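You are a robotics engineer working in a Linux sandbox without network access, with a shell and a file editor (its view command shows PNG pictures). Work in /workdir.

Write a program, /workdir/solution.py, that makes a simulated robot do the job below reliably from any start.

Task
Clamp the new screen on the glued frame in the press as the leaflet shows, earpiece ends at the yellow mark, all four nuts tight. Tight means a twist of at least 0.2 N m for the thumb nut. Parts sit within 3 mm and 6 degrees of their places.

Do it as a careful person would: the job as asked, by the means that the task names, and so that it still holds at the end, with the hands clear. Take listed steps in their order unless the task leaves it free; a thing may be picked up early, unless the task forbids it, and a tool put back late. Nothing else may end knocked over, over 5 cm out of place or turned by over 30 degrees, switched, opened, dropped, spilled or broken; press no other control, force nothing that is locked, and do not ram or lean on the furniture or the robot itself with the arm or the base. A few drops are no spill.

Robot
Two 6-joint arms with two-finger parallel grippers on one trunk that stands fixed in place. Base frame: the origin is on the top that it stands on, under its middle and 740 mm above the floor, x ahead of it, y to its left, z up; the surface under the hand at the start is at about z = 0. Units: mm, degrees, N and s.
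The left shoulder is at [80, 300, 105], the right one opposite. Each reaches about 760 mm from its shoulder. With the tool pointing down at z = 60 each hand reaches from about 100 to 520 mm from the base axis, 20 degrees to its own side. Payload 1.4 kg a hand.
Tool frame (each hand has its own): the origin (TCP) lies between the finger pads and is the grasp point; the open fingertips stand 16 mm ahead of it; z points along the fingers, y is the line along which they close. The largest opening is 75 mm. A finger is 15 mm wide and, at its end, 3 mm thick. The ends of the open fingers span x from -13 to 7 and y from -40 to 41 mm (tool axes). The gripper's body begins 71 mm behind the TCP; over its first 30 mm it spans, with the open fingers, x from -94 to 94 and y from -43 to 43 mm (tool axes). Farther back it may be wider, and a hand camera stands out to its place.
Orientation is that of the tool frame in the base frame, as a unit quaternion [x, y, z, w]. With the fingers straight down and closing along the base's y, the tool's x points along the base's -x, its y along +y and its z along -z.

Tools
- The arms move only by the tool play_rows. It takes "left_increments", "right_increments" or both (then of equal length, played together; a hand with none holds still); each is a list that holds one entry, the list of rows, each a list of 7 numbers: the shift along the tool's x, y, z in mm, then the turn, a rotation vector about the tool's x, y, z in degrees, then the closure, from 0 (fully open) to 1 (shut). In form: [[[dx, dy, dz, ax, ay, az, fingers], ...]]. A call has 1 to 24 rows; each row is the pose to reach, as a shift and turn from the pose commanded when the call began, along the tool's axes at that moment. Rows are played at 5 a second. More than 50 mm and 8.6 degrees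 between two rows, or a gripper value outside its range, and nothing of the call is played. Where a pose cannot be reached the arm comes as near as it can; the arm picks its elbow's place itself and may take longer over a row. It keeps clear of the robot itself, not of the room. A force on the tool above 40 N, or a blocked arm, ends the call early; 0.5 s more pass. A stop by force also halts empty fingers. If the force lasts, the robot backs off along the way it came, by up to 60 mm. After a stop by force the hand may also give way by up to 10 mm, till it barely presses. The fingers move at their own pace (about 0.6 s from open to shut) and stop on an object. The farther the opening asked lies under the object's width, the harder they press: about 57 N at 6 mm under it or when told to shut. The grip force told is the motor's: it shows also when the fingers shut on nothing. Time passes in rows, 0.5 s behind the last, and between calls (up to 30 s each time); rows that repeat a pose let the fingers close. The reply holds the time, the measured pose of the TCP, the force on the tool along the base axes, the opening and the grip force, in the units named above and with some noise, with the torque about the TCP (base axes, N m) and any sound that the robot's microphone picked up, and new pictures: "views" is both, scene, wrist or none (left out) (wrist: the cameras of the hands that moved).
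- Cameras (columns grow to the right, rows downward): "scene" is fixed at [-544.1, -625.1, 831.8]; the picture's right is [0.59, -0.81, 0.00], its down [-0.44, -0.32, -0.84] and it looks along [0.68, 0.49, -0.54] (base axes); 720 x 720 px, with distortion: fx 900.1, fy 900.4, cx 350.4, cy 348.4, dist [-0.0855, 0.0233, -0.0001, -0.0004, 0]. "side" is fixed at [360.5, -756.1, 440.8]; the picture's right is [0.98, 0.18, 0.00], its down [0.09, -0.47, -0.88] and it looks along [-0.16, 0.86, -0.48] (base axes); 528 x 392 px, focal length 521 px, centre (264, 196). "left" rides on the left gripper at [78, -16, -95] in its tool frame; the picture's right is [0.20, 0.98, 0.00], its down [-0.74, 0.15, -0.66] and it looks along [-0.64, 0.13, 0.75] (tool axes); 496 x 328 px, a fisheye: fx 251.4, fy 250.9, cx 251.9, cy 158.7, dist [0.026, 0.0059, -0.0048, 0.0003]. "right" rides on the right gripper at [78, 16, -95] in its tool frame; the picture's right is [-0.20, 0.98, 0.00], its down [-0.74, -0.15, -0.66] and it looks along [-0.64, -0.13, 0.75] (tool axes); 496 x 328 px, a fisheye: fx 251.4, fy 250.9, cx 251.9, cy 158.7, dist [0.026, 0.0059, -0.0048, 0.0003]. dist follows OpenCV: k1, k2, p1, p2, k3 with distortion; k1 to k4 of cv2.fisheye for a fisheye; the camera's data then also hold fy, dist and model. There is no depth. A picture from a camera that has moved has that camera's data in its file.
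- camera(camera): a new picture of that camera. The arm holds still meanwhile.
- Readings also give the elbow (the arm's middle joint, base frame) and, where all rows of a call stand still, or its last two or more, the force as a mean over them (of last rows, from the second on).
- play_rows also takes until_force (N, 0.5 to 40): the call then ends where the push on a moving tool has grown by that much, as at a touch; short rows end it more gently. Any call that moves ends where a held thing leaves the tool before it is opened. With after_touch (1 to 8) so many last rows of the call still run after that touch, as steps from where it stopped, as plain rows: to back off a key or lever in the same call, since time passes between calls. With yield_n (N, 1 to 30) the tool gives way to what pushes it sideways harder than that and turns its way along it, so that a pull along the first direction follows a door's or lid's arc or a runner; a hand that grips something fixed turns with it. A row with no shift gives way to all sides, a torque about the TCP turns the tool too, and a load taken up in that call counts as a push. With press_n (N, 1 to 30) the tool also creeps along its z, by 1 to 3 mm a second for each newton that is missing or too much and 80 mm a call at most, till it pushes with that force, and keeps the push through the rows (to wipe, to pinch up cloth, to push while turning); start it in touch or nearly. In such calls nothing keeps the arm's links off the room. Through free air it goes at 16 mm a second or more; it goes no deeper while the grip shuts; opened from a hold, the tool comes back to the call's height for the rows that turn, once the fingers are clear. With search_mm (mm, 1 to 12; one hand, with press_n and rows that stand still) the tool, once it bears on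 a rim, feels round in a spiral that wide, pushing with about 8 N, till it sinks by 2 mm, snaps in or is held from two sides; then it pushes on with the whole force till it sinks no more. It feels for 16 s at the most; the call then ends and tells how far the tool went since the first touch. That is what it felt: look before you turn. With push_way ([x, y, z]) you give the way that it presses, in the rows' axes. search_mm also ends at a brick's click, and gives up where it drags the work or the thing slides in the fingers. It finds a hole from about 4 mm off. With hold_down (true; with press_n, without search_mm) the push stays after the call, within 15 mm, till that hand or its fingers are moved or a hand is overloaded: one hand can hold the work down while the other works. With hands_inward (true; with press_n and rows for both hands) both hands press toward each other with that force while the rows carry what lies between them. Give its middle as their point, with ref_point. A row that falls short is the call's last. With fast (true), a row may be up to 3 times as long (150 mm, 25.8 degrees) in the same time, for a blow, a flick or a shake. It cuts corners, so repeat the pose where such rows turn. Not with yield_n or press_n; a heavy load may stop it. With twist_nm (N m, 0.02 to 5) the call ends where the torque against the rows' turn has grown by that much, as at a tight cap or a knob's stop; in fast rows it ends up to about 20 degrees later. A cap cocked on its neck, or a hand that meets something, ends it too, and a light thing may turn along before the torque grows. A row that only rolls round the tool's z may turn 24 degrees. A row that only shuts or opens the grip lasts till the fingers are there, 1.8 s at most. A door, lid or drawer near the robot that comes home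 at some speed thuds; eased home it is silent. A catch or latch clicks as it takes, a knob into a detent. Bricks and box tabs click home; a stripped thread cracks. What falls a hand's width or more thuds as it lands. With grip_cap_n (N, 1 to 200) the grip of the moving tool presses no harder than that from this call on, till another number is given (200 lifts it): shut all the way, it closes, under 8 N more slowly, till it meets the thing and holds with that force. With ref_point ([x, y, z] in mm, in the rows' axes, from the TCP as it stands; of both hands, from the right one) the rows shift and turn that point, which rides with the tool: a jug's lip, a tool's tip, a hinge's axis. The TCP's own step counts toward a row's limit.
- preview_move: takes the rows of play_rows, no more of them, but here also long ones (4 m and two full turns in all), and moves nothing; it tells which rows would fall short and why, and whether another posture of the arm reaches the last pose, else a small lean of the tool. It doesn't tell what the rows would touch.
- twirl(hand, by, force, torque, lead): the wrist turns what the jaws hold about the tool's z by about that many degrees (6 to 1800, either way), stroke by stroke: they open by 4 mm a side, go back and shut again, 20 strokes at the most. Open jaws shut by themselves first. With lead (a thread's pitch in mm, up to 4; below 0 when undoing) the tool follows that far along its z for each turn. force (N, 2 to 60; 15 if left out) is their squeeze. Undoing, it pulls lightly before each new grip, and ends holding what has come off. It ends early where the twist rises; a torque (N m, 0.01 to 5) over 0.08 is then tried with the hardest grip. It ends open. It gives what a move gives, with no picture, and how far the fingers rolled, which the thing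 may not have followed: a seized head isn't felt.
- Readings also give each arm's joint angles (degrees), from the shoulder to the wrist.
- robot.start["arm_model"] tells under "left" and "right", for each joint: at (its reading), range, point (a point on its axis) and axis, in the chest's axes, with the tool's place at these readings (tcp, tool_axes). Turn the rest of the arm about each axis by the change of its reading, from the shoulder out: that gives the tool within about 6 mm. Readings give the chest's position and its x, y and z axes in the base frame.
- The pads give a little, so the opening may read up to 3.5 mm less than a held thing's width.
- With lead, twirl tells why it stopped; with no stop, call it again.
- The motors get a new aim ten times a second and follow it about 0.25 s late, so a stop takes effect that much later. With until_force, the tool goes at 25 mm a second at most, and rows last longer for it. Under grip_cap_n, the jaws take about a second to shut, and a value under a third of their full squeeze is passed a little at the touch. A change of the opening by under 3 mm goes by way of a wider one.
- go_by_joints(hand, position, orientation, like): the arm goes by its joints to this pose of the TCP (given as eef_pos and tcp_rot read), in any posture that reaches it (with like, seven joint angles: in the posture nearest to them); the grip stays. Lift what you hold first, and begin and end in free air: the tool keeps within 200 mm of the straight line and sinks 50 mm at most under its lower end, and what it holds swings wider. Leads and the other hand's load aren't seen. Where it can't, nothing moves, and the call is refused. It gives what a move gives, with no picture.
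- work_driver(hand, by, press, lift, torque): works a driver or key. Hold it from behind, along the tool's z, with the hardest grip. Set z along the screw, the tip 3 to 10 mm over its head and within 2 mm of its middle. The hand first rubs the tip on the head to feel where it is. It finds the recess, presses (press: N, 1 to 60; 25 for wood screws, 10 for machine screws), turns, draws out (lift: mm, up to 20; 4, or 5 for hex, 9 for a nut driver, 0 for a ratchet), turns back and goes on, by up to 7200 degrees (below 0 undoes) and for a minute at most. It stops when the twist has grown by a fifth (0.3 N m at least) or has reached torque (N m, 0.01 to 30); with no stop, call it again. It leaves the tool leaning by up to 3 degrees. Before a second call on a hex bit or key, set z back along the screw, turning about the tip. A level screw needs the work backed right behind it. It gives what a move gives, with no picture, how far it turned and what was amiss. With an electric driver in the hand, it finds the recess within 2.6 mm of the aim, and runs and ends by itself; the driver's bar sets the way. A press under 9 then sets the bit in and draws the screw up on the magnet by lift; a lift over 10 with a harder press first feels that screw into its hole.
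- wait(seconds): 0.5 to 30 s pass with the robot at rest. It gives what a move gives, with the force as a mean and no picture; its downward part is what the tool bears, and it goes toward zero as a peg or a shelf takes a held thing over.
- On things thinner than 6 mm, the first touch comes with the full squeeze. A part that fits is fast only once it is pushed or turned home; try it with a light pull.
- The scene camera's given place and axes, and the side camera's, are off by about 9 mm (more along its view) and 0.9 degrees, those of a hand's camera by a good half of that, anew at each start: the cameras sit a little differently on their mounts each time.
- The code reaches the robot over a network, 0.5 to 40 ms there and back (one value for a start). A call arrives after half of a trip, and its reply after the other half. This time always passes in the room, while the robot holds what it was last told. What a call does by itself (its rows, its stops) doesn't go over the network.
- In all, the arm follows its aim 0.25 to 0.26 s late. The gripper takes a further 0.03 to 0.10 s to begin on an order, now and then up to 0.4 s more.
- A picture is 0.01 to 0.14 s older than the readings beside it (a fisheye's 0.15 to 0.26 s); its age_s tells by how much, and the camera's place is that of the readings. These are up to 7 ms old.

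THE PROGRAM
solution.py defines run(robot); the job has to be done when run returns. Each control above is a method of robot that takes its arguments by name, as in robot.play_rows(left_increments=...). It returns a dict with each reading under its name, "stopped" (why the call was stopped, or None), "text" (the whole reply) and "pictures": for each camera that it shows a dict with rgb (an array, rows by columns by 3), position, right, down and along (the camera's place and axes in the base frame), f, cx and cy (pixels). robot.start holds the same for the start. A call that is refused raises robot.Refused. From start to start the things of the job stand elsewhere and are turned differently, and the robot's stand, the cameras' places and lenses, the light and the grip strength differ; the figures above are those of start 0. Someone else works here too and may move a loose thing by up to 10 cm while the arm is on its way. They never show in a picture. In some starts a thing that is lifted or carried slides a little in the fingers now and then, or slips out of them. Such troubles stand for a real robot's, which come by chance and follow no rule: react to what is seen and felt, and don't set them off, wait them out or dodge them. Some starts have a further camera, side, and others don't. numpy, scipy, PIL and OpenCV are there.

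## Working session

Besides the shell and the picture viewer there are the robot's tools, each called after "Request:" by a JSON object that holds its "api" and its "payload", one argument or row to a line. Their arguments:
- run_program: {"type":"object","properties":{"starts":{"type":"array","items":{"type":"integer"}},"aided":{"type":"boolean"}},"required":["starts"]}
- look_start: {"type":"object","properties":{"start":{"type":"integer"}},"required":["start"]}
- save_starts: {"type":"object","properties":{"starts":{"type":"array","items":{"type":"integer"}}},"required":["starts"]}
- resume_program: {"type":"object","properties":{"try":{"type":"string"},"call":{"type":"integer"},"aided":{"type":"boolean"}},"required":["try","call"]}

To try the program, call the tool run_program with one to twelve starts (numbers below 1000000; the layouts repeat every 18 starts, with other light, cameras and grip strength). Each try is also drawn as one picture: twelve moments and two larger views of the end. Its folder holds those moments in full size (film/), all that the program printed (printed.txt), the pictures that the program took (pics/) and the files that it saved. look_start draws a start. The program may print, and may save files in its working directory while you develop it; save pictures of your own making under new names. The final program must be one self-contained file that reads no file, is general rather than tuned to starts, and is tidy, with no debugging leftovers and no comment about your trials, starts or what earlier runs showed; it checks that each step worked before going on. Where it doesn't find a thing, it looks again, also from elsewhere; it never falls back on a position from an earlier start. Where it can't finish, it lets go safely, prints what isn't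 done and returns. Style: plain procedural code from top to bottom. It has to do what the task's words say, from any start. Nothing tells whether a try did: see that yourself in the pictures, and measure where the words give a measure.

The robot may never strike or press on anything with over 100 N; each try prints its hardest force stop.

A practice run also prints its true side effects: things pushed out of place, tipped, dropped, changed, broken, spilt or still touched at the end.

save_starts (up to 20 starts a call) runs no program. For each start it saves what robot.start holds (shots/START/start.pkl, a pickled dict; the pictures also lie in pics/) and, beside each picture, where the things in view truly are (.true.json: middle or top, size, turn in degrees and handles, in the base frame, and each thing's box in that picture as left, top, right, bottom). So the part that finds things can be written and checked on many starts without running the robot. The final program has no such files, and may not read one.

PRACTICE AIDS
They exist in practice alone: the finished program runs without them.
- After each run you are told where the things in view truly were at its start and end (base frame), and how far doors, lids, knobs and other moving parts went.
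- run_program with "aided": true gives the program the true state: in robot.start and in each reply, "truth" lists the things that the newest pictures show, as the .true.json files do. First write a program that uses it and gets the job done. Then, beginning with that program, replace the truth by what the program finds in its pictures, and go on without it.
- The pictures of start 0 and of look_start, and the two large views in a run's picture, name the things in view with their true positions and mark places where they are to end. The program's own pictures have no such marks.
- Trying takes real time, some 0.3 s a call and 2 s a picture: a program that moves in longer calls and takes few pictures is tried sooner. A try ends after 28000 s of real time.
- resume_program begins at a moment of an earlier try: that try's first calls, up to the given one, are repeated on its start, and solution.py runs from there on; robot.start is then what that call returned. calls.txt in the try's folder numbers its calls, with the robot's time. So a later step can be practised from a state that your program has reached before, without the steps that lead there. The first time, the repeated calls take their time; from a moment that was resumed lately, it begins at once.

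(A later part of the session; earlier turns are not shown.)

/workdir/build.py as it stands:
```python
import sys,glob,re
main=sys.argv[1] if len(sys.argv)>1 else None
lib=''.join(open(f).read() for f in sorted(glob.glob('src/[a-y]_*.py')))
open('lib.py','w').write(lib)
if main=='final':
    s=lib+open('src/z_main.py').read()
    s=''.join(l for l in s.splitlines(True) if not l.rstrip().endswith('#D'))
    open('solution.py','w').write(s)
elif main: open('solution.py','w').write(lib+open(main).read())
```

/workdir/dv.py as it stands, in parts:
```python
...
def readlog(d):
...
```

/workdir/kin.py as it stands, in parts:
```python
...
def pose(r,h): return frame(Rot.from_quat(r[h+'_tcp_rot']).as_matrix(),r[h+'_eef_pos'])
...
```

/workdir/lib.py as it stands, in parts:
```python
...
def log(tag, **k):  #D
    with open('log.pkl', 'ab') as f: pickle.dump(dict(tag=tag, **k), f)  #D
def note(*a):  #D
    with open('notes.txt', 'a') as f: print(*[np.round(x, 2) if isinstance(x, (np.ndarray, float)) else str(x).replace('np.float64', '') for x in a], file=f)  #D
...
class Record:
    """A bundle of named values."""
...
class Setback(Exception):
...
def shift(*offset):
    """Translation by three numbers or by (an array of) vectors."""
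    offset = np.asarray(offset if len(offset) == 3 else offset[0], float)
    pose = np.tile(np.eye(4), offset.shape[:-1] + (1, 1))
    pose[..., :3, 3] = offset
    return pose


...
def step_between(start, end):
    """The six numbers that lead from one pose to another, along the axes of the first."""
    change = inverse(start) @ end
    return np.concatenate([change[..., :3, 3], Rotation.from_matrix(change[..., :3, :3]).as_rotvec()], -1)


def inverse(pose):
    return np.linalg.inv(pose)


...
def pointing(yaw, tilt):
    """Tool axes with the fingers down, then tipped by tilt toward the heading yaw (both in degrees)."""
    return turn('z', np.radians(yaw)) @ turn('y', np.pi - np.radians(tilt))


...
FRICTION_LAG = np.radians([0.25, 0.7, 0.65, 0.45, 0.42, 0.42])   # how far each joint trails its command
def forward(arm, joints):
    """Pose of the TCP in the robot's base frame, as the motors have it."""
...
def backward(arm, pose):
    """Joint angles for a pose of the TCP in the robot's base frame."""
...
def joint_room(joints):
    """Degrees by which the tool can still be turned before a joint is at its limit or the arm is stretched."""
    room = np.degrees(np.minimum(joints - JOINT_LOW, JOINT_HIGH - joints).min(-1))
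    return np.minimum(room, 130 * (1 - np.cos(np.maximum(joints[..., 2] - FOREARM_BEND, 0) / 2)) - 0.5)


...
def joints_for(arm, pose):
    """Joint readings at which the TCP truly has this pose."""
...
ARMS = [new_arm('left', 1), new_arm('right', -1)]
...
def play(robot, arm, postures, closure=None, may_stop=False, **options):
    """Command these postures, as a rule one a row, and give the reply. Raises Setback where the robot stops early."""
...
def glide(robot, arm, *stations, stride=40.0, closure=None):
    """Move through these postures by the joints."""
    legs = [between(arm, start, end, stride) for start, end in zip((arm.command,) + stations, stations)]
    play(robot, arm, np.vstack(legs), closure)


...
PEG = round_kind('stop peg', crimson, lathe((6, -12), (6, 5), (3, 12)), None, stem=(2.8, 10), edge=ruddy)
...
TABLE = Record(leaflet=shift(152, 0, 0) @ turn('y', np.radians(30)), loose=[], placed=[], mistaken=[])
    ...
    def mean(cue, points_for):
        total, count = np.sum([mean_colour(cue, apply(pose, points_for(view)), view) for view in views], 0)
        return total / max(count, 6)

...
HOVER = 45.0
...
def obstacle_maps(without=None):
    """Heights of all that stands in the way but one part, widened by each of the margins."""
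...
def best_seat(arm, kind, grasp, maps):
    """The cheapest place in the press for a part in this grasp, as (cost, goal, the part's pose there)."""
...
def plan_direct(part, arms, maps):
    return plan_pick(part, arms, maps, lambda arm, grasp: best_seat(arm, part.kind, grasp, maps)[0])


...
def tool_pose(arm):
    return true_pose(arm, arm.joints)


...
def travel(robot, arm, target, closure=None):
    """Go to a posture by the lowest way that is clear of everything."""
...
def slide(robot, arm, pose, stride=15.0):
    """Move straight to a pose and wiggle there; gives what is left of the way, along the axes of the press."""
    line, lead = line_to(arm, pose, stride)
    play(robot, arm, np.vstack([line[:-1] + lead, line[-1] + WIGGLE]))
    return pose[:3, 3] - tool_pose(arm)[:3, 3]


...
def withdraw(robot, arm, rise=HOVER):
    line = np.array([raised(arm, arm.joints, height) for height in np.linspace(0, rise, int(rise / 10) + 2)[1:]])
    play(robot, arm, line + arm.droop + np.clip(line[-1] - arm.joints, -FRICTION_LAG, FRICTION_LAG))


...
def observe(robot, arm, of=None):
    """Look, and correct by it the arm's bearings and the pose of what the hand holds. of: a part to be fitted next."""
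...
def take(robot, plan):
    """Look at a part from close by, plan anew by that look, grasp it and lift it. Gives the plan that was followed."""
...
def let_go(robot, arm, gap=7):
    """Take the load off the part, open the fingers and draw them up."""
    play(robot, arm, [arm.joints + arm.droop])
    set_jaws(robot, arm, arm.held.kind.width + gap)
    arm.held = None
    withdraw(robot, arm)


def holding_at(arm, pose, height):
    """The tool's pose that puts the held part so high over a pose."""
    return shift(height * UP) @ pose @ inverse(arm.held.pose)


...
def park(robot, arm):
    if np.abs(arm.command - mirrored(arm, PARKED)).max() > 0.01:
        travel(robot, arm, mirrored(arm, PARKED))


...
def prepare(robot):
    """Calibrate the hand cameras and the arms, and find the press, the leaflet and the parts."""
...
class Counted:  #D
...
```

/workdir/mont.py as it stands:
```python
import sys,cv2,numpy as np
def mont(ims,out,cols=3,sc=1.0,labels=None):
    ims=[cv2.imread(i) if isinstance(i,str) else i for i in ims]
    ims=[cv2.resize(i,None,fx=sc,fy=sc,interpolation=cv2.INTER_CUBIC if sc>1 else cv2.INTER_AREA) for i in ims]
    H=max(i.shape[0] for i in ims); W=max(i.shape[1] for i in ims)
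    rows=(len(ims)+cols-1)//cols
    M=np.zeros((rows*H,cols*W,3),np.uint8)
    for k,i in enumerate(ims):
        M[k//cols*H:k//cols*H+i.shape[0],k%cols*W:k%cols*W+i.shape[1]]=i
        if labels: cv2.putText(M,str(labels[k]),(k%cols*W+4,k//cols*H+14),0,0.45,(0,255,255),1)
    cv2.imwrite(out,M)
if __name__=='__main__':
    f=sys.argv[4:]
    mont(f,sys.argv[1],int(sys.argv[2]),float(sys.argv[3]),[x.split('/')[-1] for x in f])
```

```bash
cd /workdir; cat > summ.py <<'E'
import sys,re
# compact one-line-per-attempt summary of notes.txt
for d in sys.argv[1:]:
    print('##',d); line=''
    for l in open(f'runs/{d}/notes.txt'):
        l=re.sub(r'\s+',' ',l.strip()).replace('[ ','[').replace(' ]',']'); l=re.sub(r'(\.\d)\d+',r'\1',l)
        if l.startswith('=='): print(line); line='c'+l.split()[2]
        elif l.startswith(('travel','bearings','settle','held','goal','grip','close fit')): pass
        elif l.startswith('stop:'): line+=' | STOP '+l[6:][-150:].replace('; the commanded pose is now the measured one','').replace('it sank and bears again, or is held from two sides','sank').replace('tool went since the first touch','')[-90:]
        elif l.startswith(('entered','seated')): line+=' | '+l[0]+l[l.index('['):l.index(']')+1]
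        else: line+=' | '+l[:110]
    print(line)
E
python3 summ.py 009_start0 009_start3 009_start7 009_start15 | cut -c1-260
```

```text
## 009_start0

c54 | stop peg left [-182.5 -93.3 22.] True 0.5 7.0 | e[-0.6 0.6 -0.5] | s[-0.8 0.3 -1.8] | placed [0.5 0.4 0.1] 0.8 83 1.0
c75 | stop peg left [-213.1 -192.6 22.] True 1.0 0.0 | e[-0.2 -0.3 -5.9] | STOP None ['the left : [-0.6, -0.2, -0.3]'] | s[-1.2 2.1 -10.3] | SETBACK the stop peg did not go home | set down 0.8 [-190. 0. 22.] 1.0
c153 | stop peg left [-190.3 -1.2 22.] True 0.8 0.0 | e[0.4 -0.1 -5.8] | STOP and bears again, or is held from two sides ['the left : [1.9, -1.1, -9.6]'] | s[-0.2 0.7 -1.1] | placed [0.2 -0.1 -0.2] 0.9 82 1.0
c176 | stop peg left [-52.6 -127.4 30.] True 0.9 7.0 | e[0.1 0.4 0.1] | s[-0.0 0.2 -1.5] | placed [0.4 -0.2 -0.1] 0.9 82 1.0
c198 | stop peg left [-127.8 -225.7 30.] True 2.1 21.0 | e[0.5 -0.1 -6.7] | STOP None ['the left : [0.5, -0.2, -0.4]'] | s[-1.8 0.9 -11.2] | SETBACK the stop peg did not go home | set down 1.2 [-100. 0. 30.] 1.0
c271 | bed pad left [92.6 205.5 18.] True 3.6 7.0 | e[-0.1 0.2 -3.4] | STOP None ['the left : [-0.1, -0.8, 1.0]'] | s[-1.1 -0.1 -3.] | placed [0.9 -0.6 0.5] 0.8 136 1.0
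c295 | glued frame left [0.4 205.2 18.5] True 3.4 7.0 | e[0.4 -0.2 -0.1] | s[-0.6 1.0 -3.2] | placed [1.0 -0.7 0.9] 0.8 139 0.9
c317 | new screen left [-90.2 204.6 17.] True 3.4 7.0 | e[0.3 -0.6 -0.1] | s[-1.0 1.3 -3.9] | placed [1.2 0.6 -0.6] 0.9 138 0.9
c338 | pressure plate right [89.6 -214.3 14.] True 5.2 28.0 | e[3.4 5.9 -4.5] | STOP None ['the right : [-2.1, 1.6, 0.3]'] | s[0.5 -0.1 -6.0] | SETBACK the pressure plate did not go home | set down inf [-230. 0. 6.] 1.0 | Traceback (most recent call last): | F
## 009_start3

c54 | stop peg left [-122.5 -54.5 30.] True 0.5 7.0 | e[0.8 -0.1 -6.0] | STOP and bears again, or is held from two sides ['the left : [1.9, -0.2, -9.9]'] | s[-0.8 0.4 -1.5] | placed [0.6 0.4 -0.0] 0.9 84 1.0
c76 | stop peg left [-211.6 -204.6 22.] True 0.8 0.0 | e[0.7 -0.4 -5.5] | STOP None ['the left : [-0.3, -0.7, 0.0]'] | s[0.9 0.1 -10.2] | SETBACK the stop peg did not go home | set down 0.6 [-190. 0. 22.] 1.0
c151 | stop peg left [-190.9 -0.5 22.] True 0.6 0.0 | e[0.1 -0.3 -6.6] | STOP and bears again, or is held from two sides ['the left : [0.6, -2.1, -9.6]'] | s[-0.6 1.1 -1.8] | placed [0.2 -0.7 -0.0] 0.9 84 1.0
c175 | stop peg left [-119.4 -184.0 30.] True 0.8 0.0 | e[-0.3 -0.0 -0.2] | s[-0.3 -0.1 -1.5] | placed [0.0 -0.0 -0.3] 0.8 85 0.9
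c195 | stop peg left [98.8 -115.5 30.] True 2.0 21.0 | e[1.0 0.6 -6.2] | STOP and bears again, or is held from two sides ['the left : [1.1, -1.5, -9.9]'] | s[-0.6 0.7 -1.5] | placed [-0.0 -0.4 0.0] 0.9 87 0.9
c216 | stop peg right [-7.6 -275.6 30.] True 2.1 21.0 | e[-1.9 2.8 -6.5] | STOP nd bears again, or is held from two sides ['the right : [-1.3, 0.6, -9.3]'] | s[0.5 -1.1 -4.9] | placed [-0.4 2.2 0.1] 0.7 81 1.0
c242 | stop peg left [91.6 -198.7 30.] True 3.0 35.0 | e[0.0 0.2 -6.4] | STOP d bears again, or is held from two sides ['the left : [-0.2, -1.6, -10.0]'] | s[0.4 0.4 -1.6] | placed [-0.0 -0.1 0.0] 0.8 91 0.9
c270 | bed pad left [89.8 206.1 18.] True 3.3 7.0 | SETBACK the bed pad cannot be put in the press as it is held | set down inf False False | Traceback (most recent call last): | File "solution.py", line 1461, in run | install(robot, kind) | ~~~~~~~^^^^^^^^^^^
## 009_start7

c54 | stop peg right [-95.6 -335.6 30.] True 0.9 7.0 | e[-0.2 -0.4 -0.5] | s[-0.6 -0.4 -2.0] | placed [0.0 0.6 0.0] 0.9 83 0.9
c74 | stop peg right [-2.1 -340.9 42.] True 1.6 7.0 | e[-0.4 0.6 -5.6] | STOP None ['the right : [0.6, 0.0, -0.1]'] | s[-1.6 -0.1 -10.3] | SETBACK the stop peg did not go home | set down 0.6 [-190. -70. 22.] 1.0
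c152 | stop peg left [-191.9 -70.7 22.] True 0.6 7.0 | e[-0.4 0.2 -1.3] | s[0.1 0.7 -1.8] | placed [0.4 -0.1 0.0] 0.9 79 0.9
c173 | stop peg right [71.9 -304.8 30.] True 1.8 7.0 | e[-0.1 -0.4 -5.9] | STOP None ['the right : [0.6, -0.2, -0.1]'] | s[-1.5 -0.5 -10.7] | SETBACK the stop peg did not go home | set down 1.2 [-190. -70. 22.] 1.0
c251 | bed pad left [92.6 205.4 18.] True 3.7 7.0 | e[-0.5 0.3 -0.7] | s[-0.6 0.6 -2.9] | placed [0.4 0.0 0.7] 0.8 150 1.0
c272 | glued frame left [0.1 205.1 18.5] True 3.5 7.0 | e[-0.2 0.7 -0.5] | s[0.5 0.4 -4.3] | placed [-0.6 1.3 0.4] 0.8 153 0.9
c294 | new screen left [-90.4 204.9 17.] True 3.5 7.0 | e[-0.1 0.4 -0.6] | s[-0.1 0.4 -4.8] | placed [-0.4 1.9 -0.7] 0.8 151 0.9
c316 | pressure plate right [89.5 -214.4 14.] True 4.6 21.0 | e[0.3 1.3 -6.2] | STOP and bears again, or is held from two sides ['the right : [0.8, 0.3, -9.2]'] | s[0.8 -0.7 -2.8] | placed [-1.2 -0.9 -1.5] 0.9 142 1.0
c342 | clamp bar left [-197.4 212.0 5.] True 0.7 7.0 | e[0.1 1.1 -5.8] | STOP None ['the left : [-0.3, 0.5, -4.7]'] | s[-1.5 -1.2 -1.8] | placed [-1.5 0.2 -0.2] 0.7 137 1.0
c369 | clamp bar left [44.5 318.4 13.] True 1.0 14.0 | e[-0.9 -0.2 -1.1] | s[-0.4 0.1 -0.1] | placed [-1.2 -0.1 -0.6] 0.6 141 1.0
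c391 | spacer left [-180.1 62.6 4.5] True 0.5 7.0 | e[0.2 -0.2 0.3] | s[-0.0 0.6 0.1] | placed [-0.8 -0.3 -0.5] 0.8 67 0.6
c413 | spacer right [98.4 -342.1 12.5] True 1.2 14.0 | e[-0.3 -0.3 -0.7] | s[-0.1 -0.4 -0.6] | placed [-1.4 -1.0 -0.7] 0.8 69 0.7
c436 | spacer right [-141.4 -341.2 10.2] True 2.7 20.0
c440 | spacer left [125.8 -26.0 12.5] True 3.4 28.0 | e[-0.5 0.1 -1.4] | s[-0.7 0.6 -1.6] | placed [-0.1 0.4 -0.7] 0.7 68 0.5
c462 | SETBACK no spacer is within reach
c508 | spacer right [-141.4 -342.5 10.5] True 3.2 20.0 | SETBACK the fingers missed the spacer
c562 | thumb nut right [-176.6 -274.6 10.] True 0.9 14.0 | SETBACK the fingers missed the thumb nut
c616 | thumb nut right [-176.7 -274.7 10.] True 0.9 14.0 | SETBACK the thumb nut is not where it was
## 009_start15

c54 | stop peg left [-185.9 43.7 22.] True 0.5 7.0 | e[0.2 0.0 0.1] | s[-0.4 0.0 -2.4] | placed [0.6 0.5 -0.] 0.9 80 0.9
c73 | stop peg right [-95.5 -233. 30.] True 0.9 7.0 | e[-0.7 -0.1 0.0] | s[-0.6 -0.5 -2.1] | placed [0.1 0.5 0.0] 0.9 77 1.0
c94 | stop peg right [14.7 -433.7 22.] True 1.6 7.0 | e[-0.2 0.5 -0.7] | s[0.0 0.5 -1.2] | placed [0.0 -0.0 -0.0] 0.9 77 0.9
c115 | stop peg left [-38.9 -186.7 30.] True 1.6 7.0 | e[1.0 0.4 -6.3] | STOP None ['the left : [0.3, 0.1, 0.0]'] | s[-0.8 1.2 -1.9] | placed [0.7 -0.0 0.0] 0.8 81 0.9
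c144 | stop peg right [14.0 -375.3 30.] True 1.9 14.0 | e[-0.5 -0.2 0.8] | s[-0.5 -0.4 -1.7] | placed [0.2 0.4 0.0] 0.9 77 0.9
c167 | stop peg left [131. 2.8 30.] True 2.7 35.0 | e[-0.6 -0.2 -6.1] | STOP and bears again, or is held from two sides ['the left : [0.1, -2.2, -9.9]'] | s[0.2 1.8 -1.4] | placed [-0.0 -0.4 0.1] 0.8 87 0.8
c194 | bed pad left [91.6 205.4 18.] True 3.3 7.0 | e[-0.2 -0.2 -1.4] | s[-0.1 0.5 -2.2] | placed [-0.0 -0.3 0.6] 0.8 144 1.0
c217 | glued frame left [0.0 205.3 18.5] True 3.2 7.0 | e[-0.6 0.6 -2.0] | s[-0.3 0.3 -3.2] | placed [-0.1 0.7 0.2] 0.7 143 0.8
c237 | new screen left [-91.0 204.7 17.] True 3.2 7.0 | e[0.5 -0.0 1.2] | s[-0.8 1.4 -3.1] | placed [-0.0 1.3 0.1] 0.8 140 0.9
c257 | pressure plate right [137.3 -288.7 13.9] True 4.0 35.0 | e[1.0 1.7 -4.1] | STOP and bears again, or is held from two sides ['the right : [1.9, 2.8, -5.9]'] | s[-0.2 -1.8 -5.3] | placed [-0.0 -1.3 -1.8] 0.8 145 1.0
c284 | clamp bar left [0.3 355.3 13.] True 0.5 7.0 | e[-0.0 0.3 -0.4] | s[0.7 0.1 -6.8] | SETBACK the clamp bar did not go home | set down 2.4 [-230. 0. 5.] 1.0
c361 | clamp bar left [-230.7 -1.6 5.] True 0.5 7.0 | e[-0.1 -0.5 -5.0] | STOP d bears again, or is held from two sides ['the left : [-0.5, -1.8, -24.8]'] | s[-0.6 -0.8 0.3] | placed [-1.0 0.4 -0.5] 0.7 130 1.0
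c386 | clamp bar left [-0.1 305.6 13.] True 0.6 7.0 | e[-0.2 -0.2 -0.4] | s[-0.4 -0.1 -2.2] | placed [-0.5 0.4 -1.3] 0.7 138 1.0
c408 | spacer left [-40.0 -125.6 12.5] True 0.7 7.0 | e[1.2 -0.3 -4.3] | STOP None ['the left : [1.5, -0.4, -3.8]'] | s[-0.2 -0.1 -0.2] | placed [-1.5 0.0 -0.7] 0.7 68 0.7
c431 | spacer left [70.6 -122.8 12.5] True 1.0 14.0 | e[-0.0 0. -0.5] | s[0.1 -0.1 -0.2] | placed [0.2 1.2 -0.7] 0.9 66 0.6
c451 | spacer left [-186.6 -296.7 4.5] True 1.3 21.0 | e[0.0 0.7 -3.7] | STOP None ['the left : [0.4, -0.1, -1.2]'] | s[-0.3 0.5 -0.9] | placed [-1.0 0.7 -0.9] 0.8 69 0.6
c473 | spacer right [-196.1 -199.9 7.8] True 8.2 59.9 | e[-0.6 -1.7 -6.7] | STOP None ['the right : [0.4, -0.1, 0.1]'] | s[-4.4 -4.5 -15.4] | SETBACK the spacer did not go home | set down 0.8 [-210. -70. 4.5] 1.0
c555 | spacer right [-208.5 -66.2 7.9] False 9.4 54.9 | SETBACK the spacer is not where it was
c605 | thumb nut left [-104.4 -179.7 18.] True 0.7 7.0
c620
```

```bash
cd /workdir && grep "==" runs/009_start7/notes.txt | sed -n '1p;8p;$p'; cat > t42.py <<'E'
from dv import *
for d in ('009_start0','009_start3','009_start7','009_start15'):
    L,P=readlog(d); pl=[e for e in L if e['tag']=='play']
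    for a,b in zip(pl,pl[1:]):
        if 'since the first' in b['text']:
            x=[l for l in b['text'].splitlines() if not re.match('(left|right|chest|t:|pictures)',l)]
            print(d[-2:],round(b['t']-a['t'],1),b['F'],[l[-60:] for l in x][:3] if 'stopped' not in b['text'] else 'sank')
E
python3 t42.py; grep -A14 "== call 270" runs/009_start3/notes.txt | cut -c1-170 | head -12;  grep -A14 "== call 562" runs/009_start7/notes.txt | cut -c1-170 | head -12
```

```text
== call 54 t 92.9 21:01:33
== call 316 t 644.5 21:11:20
== call 616 t 1235.0 21:18:57
t0 17.6 [-0.2  0.9  5.8] ['the left tool went since the first touch: [-0.6, -0.2, -0.3]']
t0 14.3 [0.8 0.9 1.1] sank
t0 17.6 [ 0.3 -0.3  6.4] ['the left tool went since the first touch: [0.5, -0.2, -0.4]']
t0 18.8 [-0.8  1.8  4.9] ['the left tool went since the first touch: [-0.1, -0.8, 1.0]']
t0 16.7 [-1.9 -1.4  3.4] ['the right tool went since the first touch: [-2.1, 1.6, 0.3]']
t3 5.3 [ 0.  -0.6  0.5] sank
t3 17.1 [ 0.4 -0.7  5.8] ['the left tool went since the first touch: [-0.3, -0.7, 0.0]']
t3 10.4 [-0.5 -0.8  0.1] sank
t3 4.1 [-0.4  0.1  0. ] sank
t3 16.5 [-0.4  0.1  1.1] sank
t3 4.2 [0.7 0.8 1.7] sank
t7 17.1 [-0.3 -0.3  5.5] ['the right tool went since the first touch: [0.6, 0.0, -0.1]']
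t7 17.3 [-0.2 -0.8  6. ] ['the right tool went since the first touch: [0.6, -0.2, -0.1]']
t7 12.9 [-1.  -1.6 -0.6] sank
t7 17.2 [-2.1  0.   9.2] ['the left tool went since the first touch: [-0.3, 0.5, -4.7]']
15 17.7 [-1.4  0.9  6.5] ['the left tool went since the first touch: [0.3, 0.1, 0.0]']
15 7.2 [ 0.3 -0.1  0.9] sank
15 11.7 [-0.1 -1.1  0.1] sank
15 8.4 [ 0.7 -0.5  1. ] sank
15 17.1 [-0.6  0.3  0.7] ['the left tool went since the first touch: [1.5, -0.4, -3.8]']
15 18.4 [ 0.1 -0.3  6. ] ['the left tool went since the first touch: [0.4, -0.1, -1.2]']
15 17.4 [-0.9  0.8  6. ] ['the right tool went since the first touch: [0.4, -0.1, 0.1]']
== call 270 t 560.0 21:10:57
bed pad left [ 89.88 206.11  18.  ] True 3.34 7.0
  travel left 0.25 3
  bearings True 34 35 [ 0.82 -0.29  0.27] [0.02 0.15 0.05]
  close fit [ 0.23 -0.06  0.  ] ((0.9), (1.0), (1.0))
  settle [-0.36 -2.49  0.49] [ 0.18 -0.04  0.24 -0.32 -0.34 -0.06]
  settle [-0.27 -1.99  0.61] [ 0.09  0.    0.11 -0.12 -0.22 -0.1 ]
  settle [ 0.74 -1.19  0.95] [ 0.01  0.06 -0.08  0.04 -0.17 -0.2 ]
  grip 57.1 [-0.8 -0.6  0.1]
  goal [ 0.  0. 27.] inf
SETBACK the bed pad cannot be put in the press as it is held
  held 205 209 0.9 [ 1.31 -0.03 -0.15  0.15  0.08  0.03] slid 0.91 [ 1.35 -0.04 -0.23  0.15  0.08  0.03]
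== call 562 t 1137.5 21:17:56
thumb nut right [-176.6  -274.64   10.  ] True 0.95 14.0
  travel right 0.0 1
  bearings True 129 151 [ 2.24 -0.84  0.19] [ 0.04 -0.15  0.06]
  close fit [-2.51 -1.26  0.  ] ((0.81), (0.97), (1.0))
  settle [ 28.77 -19.96 -17.42] [-0.54  0.82  1.3  -1.01 -0.52 -0.87]
  settle [ 30.32 -19.36 -15.91] [-0.66  0.85  1.62 -1.23 -0.73 -1.08]
  settle [ 31.36 -18.96 -14.13] [-0.79  0.87  1.95 -1.46 -0.94 -1.29]
  grip 0.0 [ 0.6 -0.9  0. ]
SETBACK the fingers missed the thumb nut
  travel right 0.5 3
  bearings True 37 43 [-0.4   0.17 -0.17] [-0.11 -0.03 -0.07]
```

```bash
cd /workdir && ls old | head -40; cat > t43.py <<'E'
from dv import *
# lag after one-sided moves, by joint and direction; residual after wiggles
for d in ('009_start0','009_start3','009_start7','009_start15'):
  L,P=readlog(d)
  for h in ('left','right'):
    pl=[e for e in L if e['tag']=='play' and e['h']==h]; R=[]
    for a,b in zip(pl,pl[1:]):
        dq=np.degrees(b['q']-a['q']); lag=np.degrees(b['cmd']-b['q'])
        if 38<b['T'][2,3]-a['T'][2,3]<52 and np.linalg.norm(b['T'][:2,3]-a['T'][:2,3])<10: R.append(np.where(np.abs(dq)>1,lag*np.sign(dq),np.nan))
    R=np.array(R)
    if len(R)>4: print(d[-2:],h,len(R),'withdraw lag',np.nanmean(R,0),np.nanstd(R,0))
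L,P=readlog('009_start7'); pl=[e for e in L if e['tag']=='play']
M=np.array([[*np.degrees(e['cmd']-e['q']),*e['F'],*e['M']] for e in pl if e['h']=='left'])
print('Mz vs lag',np.linalg.lstsq(M[:,:6],M[:,11],rcond=None)[0], M[:,11].std())
e=[e for e in pl if e['w']<0.5][-1]; print(np.degrees(e['cmd']),np.degrees(e['q']),e['text'][-400:])
E
python3 t43.py 2>&1 | grep -v Warn
```

```text
ex.py
explore_lib.py
kin.py
t1.py
t10.py
t11.py
t12.py
t13.py
t14.py
t15.py
t16.py
t2.py
t3.py
t4.py
t5.py
t6.py
t7.py
t8.py
t9.py
vis.py
  if len(R)>4: print(d[-2:],h,len(R),'withdraw lag',np.nanmean(R,0),np.nanstd(R,0))
  var = nanvar(a, axis=axis, dtype=dtype, out=out, ddof=ddof,
t0 left 18 withdraw lag [ nan 0.71 0.65 0.3   nan  nan] [ nan 0.21 0.25 0.21  nan  nan]
t3 left 15 withdraw lag [ nan 0.67 0.65 0.36  nan  nan] [ nan 0.14 0.23 0.2   nan  nan]
t7 left 17 withdraw lag [ nan 0.54 0.78 0.4   nan  nan] [ nan 0.38 0.32 0.29  nan  nan]
t7 right 11 withdraw lag [ nan 0.7  0.72 0.45  nan  nan] [ nan 0.24 0.39 0.26  nan  nan]
15 left 26 withdraw lag [ nan 0.53 0.69 0.37  nan  nan] [ nan 0.32 0.28 0.33  nan  nan]
15 right 11 withdraw lag [ nan 0.65 0.84 0.49  nan  nan] [ nan 0.2  0.25 0.19  nan  nan]
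Mz vs lag [-0.    0.    0.    0.   -0.    0.02] 0.022650027137831562
[ 25.54 -20.98 146.83  43.56   4.27  14.74] [ 39.31 -21.9  141.63  53.42   7.08  18.77]  [0.6, -0.9, 0.0]
right_mean force: [0.02, 0.46, 0.14]
right_ft_torque: [-0.03, -0.02, 0.01]
right_gripper_width: 0.0
right_grasp_force: 42.2
right_joint angles: [39.4, -22.0, 0.0, 141.7, 53.3, 97.1, 18.7]
right_elbow: [-0.1, -349.5, 348.9]
right joints allow a turn about the tool's z of: [110.0, 0.0]
chest position: [0.1, 0.1, 105.1]
chest axes: [[1.0, 0.0, 0.0], [0.0, 1.0, 0.0], [0.0, 0.0, 1.0]]
```

```bash
cd /workdir && cat > m_exp.py <<'E'


def creep(robot, arm, pose, rounds, first=0.85):
    goal = joints_for(arm, pose); tol = np.radians([0.03, 0.05, 0.05, 0.07, 0.08, 0.2]); way = np.zeros(6); out = []
    for _ in range(rounds):
        e = goal - arm.joints; new = np.sign(e) * (np.abs(e) > tol)
        cmd = np.where(new == 0, goal + arm.droop, np.where(new == way, arm.command + e + 0.08 * new * FRICTION_LAG, goal + arm.droop + first * new * FRICTION_LAG))
        way = new; play(robot, arm, [cmd]); out.append(pose[:3, 3] - tool_pose(arm)[:3, 3])
    return out

def led(arm, poses, gain=1.0):
    line = joints_for(arm, poses); d = np.diff(np.vstack([arm.joints, line]), axis=0)
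    return line + arm.droop + gain * FRICTION_LAG * np.tanh(d / np.radians(0.03))

def run(robot):
    import traceback
    robot = Counted(robot); rng = np.random.default_rng(1)
    try:
        prepare(robot)
        arm = ARMS[1]
        for n in range(25):
            poses = []
            yaw0 = rng.uniform(-100, 140); tilt0 = rng.uniform(-25, 40)
            for _ in range(3000):
                a = rng.uniform(-1.6, 2.0); r = rng.uniform(70, 280)
                T = shift(60 + r * np.cos(a), -300 + r * np.sin(a), rng.choice([18, 60])) @ pointing(yaw0 + rng.uniform(-10, 10), tilt0 + rng.uniform(-8, 8))
                if joint_room(backward(arm, T)) > 1: poses.append(T)
                if len(poses) == 20: break
            if len(poses) < 5: continue
            st = step_between(forward(arm, arm.command), np.array(poses))
            try:
                r = robot.preview_move(right_increments=[np.column_stack([st[:, :3], np.degrees(st[:, 3:]), np.full(len(st), 0.5)]).tolist()])
                log('preview', poses=poses, r={k: v for k, v in r.items() if k != 'pictures'})
            except robot.Refused as e: note('refused', e)
        for peg in range(2):
            parts = [p for p in TABLE.loose if p.kind is PEG]
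            plans = sorted(filter(None, (plan_direct(p, ARMS, obstacle_maps(p)) for p in parts)), key=lambda p: p.cost); plan = plans[0 if peg == 0 else min(3, len(plans) - 1)]
            arm = plan.arm
            for o in ARMS:
                if o is not arm: park(robot, o)
            take(robot, plan)
            cost, goal, seat = best_seat(arm, PEG, inverse(arm.held.pose), obstacle_maps())
            travel(robot, arm, joints_for(arm, holding_at(arm, seat, HOVER))); observe(robot, arm)
            slide(robot, arm, holding_at(arm, seat, 16)); observe(robot, arm)
            at = lambda h, x=0, y=0: shift(x, y, 0) @ holding_at(arm, seat, h)
            for trial in range(16):
                t0 = robot.t; off = (trial >= 8) * 1.5 * np.array([np.cos(trial * 2.4), np.sin(trial * 2.4)])
                glide(robot, arm, joints_for(arm, at(25, *rng.uniform(-8, 8, 2))))
                m0 = slide(robot, arm, at(12.5, *off))
                ms = creep(robot, arm, at(12.5, *off), 4)
                play(robot, arm, led(arm, np.array([at(h, *off) for h in (12, 11, 10, 9, 8, 7, 6.5)])))
                e = at(6.5)[:3, 3] - tool_pose(arm)[:3, 3]; res = [e]
                depth = (2.0, 4.0)[trial % 2]; k = 0
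                while tool_pose(arm)[2, 3] > at(8.8)[2, 3] and k < 6:
                    n = np.arange(16) + 16 * k; rad = 0.7 + n / 8 * 0.35; k += 1
                    play(robot, arm, led(arm, np.array([at(10 - depth, *(off + r * np.array([np.cos(a), np.sin(a)]))) for r, a in zip(rad, n * np.pi / 4)])))
                    res.append(at(6.5)[:3, 3] - tool_pose(arm)[:3, 3])
                s = slide(robot, arm, at(1), 3.0) if k < 6 else None
                log('trial', peg=peg, h=arm.name, tilt=np.degrees(np.arccos(-at(0)[2, 2])), trial=trial, off=off, m0=m0, ms=ms, res=res, k=k, s=s, depth=depth, t=robot.t - t0, droop=arm.droop)
                if trial < 15: withdraw(robot, arm, 22)
                if trial % 4 == 3 and trial < 15: observe(robot, arm)
            if s is None: return
            let_go(robot, arm); TABLE.placed.append(Record(kind=PEG, pose=goal))
    except Exception:
        note(traceback.format_exc()); print(traceback.format_exc()[-300:])
E
python3 build.py m_exp.py
```

```text
(no output)
```

Request:
{"api": "run_program", "payload": {
  "starts": [3,7],
  "aided": true
}}

```text
start 3: the program ran to its end; ended at 431 s after 267 calls; force stops 0; side effects: press peg is still touched; picture: runs/010_start3/film.png
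truly, at the start (base frame, mm): bed pad middle [430.0, 305.0, 18.0], turned -90.0 degrees; glued frame middle [340.0, 305.0, 19.0], turned -90.0 degrees; new screen middle [250.0, 305.0, 17.0], turned -90.0 degrees; pressure plate middle [448.0, -279.0, 14.0], turned -51.0 degrees; stop peg middle [218.0, 46.0, 25.0], turned -4.0 degrees; stop peg middle [332.0, -176.0, 25.0], turned 25.0 degrees; stop peg middle [431.0, -99.0, 25.0], turned 107.0 degrees; stop peg middle [438.0, -15.0, 25.0], turned 109.0 degrees; stop peg middle [129.0, -104.0, 17.0], turned 173.0 degrees; stop peg middle [221.0, -84.0, 25.0], turned -97.0 degrees; clamp bar middle [340.0, 405.0, 13.0], turned -90.0 degrees; clamp bar middle [340.0, 455.0, 13.0], turned -90.0 degrees; nylon spacer middle [235.0, -146.0, 13.0], turned -69.0 degrees; nylon spacer middle [452.0, 38.0, 13.0], turned -26.0 degrees; nylon spacer middle [342.0, -302.0, 5.0], turned 120.0 degrees; nylon spacer middle [540.0, -194.0, 5.0], turned -162.0 degrees
truly, at the end (base frame, mm): bed pad middle [430.0, 305.0, 18.0], turned -90.0 degrees; glued frame middle [340.0, 305.0, 19.0], turned -90.0 degrees; new screen middle [250.0, 305.0, 17.0], turned -90.0 degrees; pressure plate middle [448.0, -279.0, 14.0], turned -51.0 degrees; stop peg middle [341.0, 164.0, 41.0], turned 8.0 degrees; stop peg middle [332.0, -176.0, 25.0], turned 25.0 degrees; stop peg middle [431.0, -99.0, 25.0], turned 107.0 degrees; stop peg middle [438.0, -15.0, 25.0], turned 109.0 degrees; stop peg middle [129.0, -104.0, 17.0], turned 173.0 degrees; stop peg middle [221.0, -84.0, 25.0], turned -97.0 degrees; clamp bar middle [340.0, 405.0, 13.0], turned -90.0 degrees; clamp bar middle [340.0, 455.0, 13.0], turned -90.0 degrees; nylon spacer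 middle [235.0, -146.0, 13.0], turned -69.0 degrees; nylon spacer middle [452.0, 38.0, 13.0], turned -26.0 degrees; nylon spacer middle [342.0, -302.0, 5.0], turned 120.0 degrees; nylon spacer middle [540.0, -194.0, 5.0], turned -162.0 degrees

start 7: the program ran to its end; ended at 485 s after 281 calls; force stops 0; side effects: press peg is still touched; picture: runs/010_start7/film.png
truly, at the start (base frame, mm): bed pad middle [480.0, 255.0, 18.0], turned -90.0 degrees; glued frame middle [390.0, 255.0, 19.0], turned -90.0 degrees; new screen middle [300.0, 255.0, 17.0], turned -90.0 degrees; pressure plate middle [478.0, -165.0, 14.0], turned -90.0 degrees; stop peg middle [513.0, -412.0, 17.0], turned 99.0 degrees; stop peg middle [461.0, -255.0, 25.0], turned -133.0 degrees; stop peg middle [464.0, -326.0, 25.0], turned 133.0 degrees; stop peg middle [570.0, -246.0, 17.0], turned 56.0 degrees; stop peg middle [389.0, -293.0, 26.0], turned -24.0 degrees; stop peg middle [295.0, -288.0, 25.0], turned -89.0 degrees; clamp bar middle [434.0, 368.0, 13.0], turned 94.0 degrees; clamp bar middle [194.0, 263.0, 5.0], turned 147.0 degrees; nylon spacer middle [211.0, 113.0, 5.0], turned -124.0 degrees; nylon spacer middle [248.0, -293.0, 9.0], turned 12.0 degrees; nylon spacer middle [515.0, 24.0, 13.0], turned -33.0 degrees; nylon spacer middle [487.0, -292.0, 13.0], turned 3.0 degrees
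truly, at the end (base frame, mm): bed pad middle [480.0, 255.0, 18.0], turned -90.0 degrees; glued frame middle [390.0, 255.0, 19.0], turned -90.0 degrees; new screen middle [300.0, 255.0, 17.0], turned -90.0 degrees; pressure plate middle [478.0, -165.0, 14.0], turned -90.0 degrees; stop peg middle [513.0, -412.0, 17.0], turned 99.0 degrees; stop peg middle [461.0, -255.0, 25.0], turned -133.0 degrees; stop peg middle [464.0, -326.0, 25.0], turned 133.0 degrees; stop peg middle [570.0, -246.0, 17.0], turned 56.0 degrees; stop peg middle [369.0, -293.0, 14.0], turned -89.0 degrees; stop peg middle [392.0, -25.0, 41.0], turned -6.0 degrees; clamp bar middle [434.0, 368.0, 13.0], turned 94.0 degrees; clamp bar middle [194.0, 263.0, 5.0], turned 147.0 degrees; nylon spacer middle [211.0, 113.0, 5.0], turned -124.0 degrees; nylon spacer middle [248.0, -293.0, 8.0], turned 13.0 degrees; nylon spacer middle [515.0, 24.0, 13.0], turned -33.0 degrees; nylon spacer middle [487.0, -292.0, 13.0], turned 3.0 degrees
```

```bash
cd /workdir; cat > t44.py <<'E'
from dv import *
import sys
np.set_printoptions(precision=1)
for d in sys.argv[1:]:
    L,P=readlog(d); T=[e for e in L if e['tag']=='trial']
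    for peg in (0,1):
        TT=[e for e in T if e['peg']==peg]
        if not TT: continue
        print(d,TT[0]['h'],round(TT[0]['tilt']),'rms xy by round',np.sqrt(np.mean([[np.sum(m[:2]**2) for m in [e['m0']]+e['ms']] for e in TT],0)).round(2).tolist(),'seat',np.mean([e['s'] for e in TT if e['s'] is not None],0),np.std([e['s'] for e in TT if e['s'] is not None],0))
        print('  k',[e['k'] for e in TT]); print('  first',' '.join(str(e['res'][0]) for e in TT[:8]))
E
python3 t44.py 010_start3 010_start7; python3 - <<'E'
from dv import *
L,P=readlog('010_start3'); V=[e for e in L if e['tag']=='preview']; print(len(V)); print(V[0]['r'].keys())
for e in V[:2]: print(e['r']['text'][:900])
E
grep -c refused runs/010_start3/notes.txt
```

```text
010_start3 left 7 rms xy by round [1.22, 0.97, 1.27, 1.14, 1.45] seat [-0.8  0.2 -0.6] [0.3 0.4 2.3]
  k [2, 1, 2, 0, 0, 4, 1, 0, 0, 4, 0, 0, 6, 6, 2, 6]
  first [ 0.8 -0.5 -2.5] [ 0.3  0.  -2.4] [ 0.2  0.4 -2.5] [-0.7 -0.2  1. ] [-0.7 -0.4  0.5] [ 1.3  0.1 -2.5] [-0.2  0.2 -2.5] [-0.8  0.3  0.7]
010_start7 right 7 rms xy by round [1.38, 1.19, 1.19, 0.89, 1.27] seat [-0.7 -0.5  0.3] [0.2 0.4 0.8]
  k [1, 0, 0, 2, 1, 2, 6, 1, 6, 2, 6, 6, 6, 6, 2, 6]
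  first [ 0.7  0.4 -2.8] [-0.4 -0.4  0.1] [-0.7 -0.3  0.9] [ 0.3  1.  -2.8] [ 0.3  0.6 -2.5] [ 0.1  0.3 -2.6] [-0.   1.3 -2.9] [-0.3  0.2 -2.8]
16
dict_keys(['stopped', 'text', 'right hand would fall short', 'truth'])
right hand would fall short: row 2, 3, 4, 5, 6, 7, 8, 9, 10, 11, 12, 13, 16, 17, 18, 19, 20 (row 2: the arm would meet the robot's body; short by 184.0 mm and 5.0 degrees; no clear posture reaches the last pose from here)
right hand would fall short: row 1, 2, 3, 4, 5, 6, 7, 8, 9, 10, 13, 14, 15, 16, 17, 18, 19, 20 (row 1: the arm would meet the robot's body; short by 270.0 mm and 78.0 degrees; no clear posture reaches the last pose from here)
9
```

```bash
cd /workdir; cat > t45.py <<'E'
from dv import *
import matplotlib; matplotlib.use('Agg'); import matplotlib.pyplot as plt
fig,ax=plt.subplots(2,3,figsize=(15,9))
for d,c in(('010_start3','b'),('010_start7','r')):
    L,P=readlog(d); pl=[e for e in L if e['tag']=='play']
    for a,b in zip(pl,pl[1:]):
        if b['t']-a['t']<1.0 and b['T'][2,3]<75 and b['w']<15:
            for j in range(6): ax.flat[j].plot(np.degrees(b['cmd']-a['q'])[j],np.degrees(b['q']-a['q'])[j],c+'.')
for j in range(6): ax.flat[j].grid(); ax.flat[j].set_title(f'J{j+1} moved vs cmd-q')
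plt.tight_layout(); plt.savefig('v/a.png',dpi=80)
E
python3 t45.py
```

```text
Traceback (most recent call last):
  File "/workdir/t45.py", line 2, in <module>
    import matplotlib; matplotlib.use('Agg'); import matplotlib.pyplot as plt
    ^^^^^^^^^^^^^^^^^
ModuleNotFoundError: No module named 'matplotlib'
```

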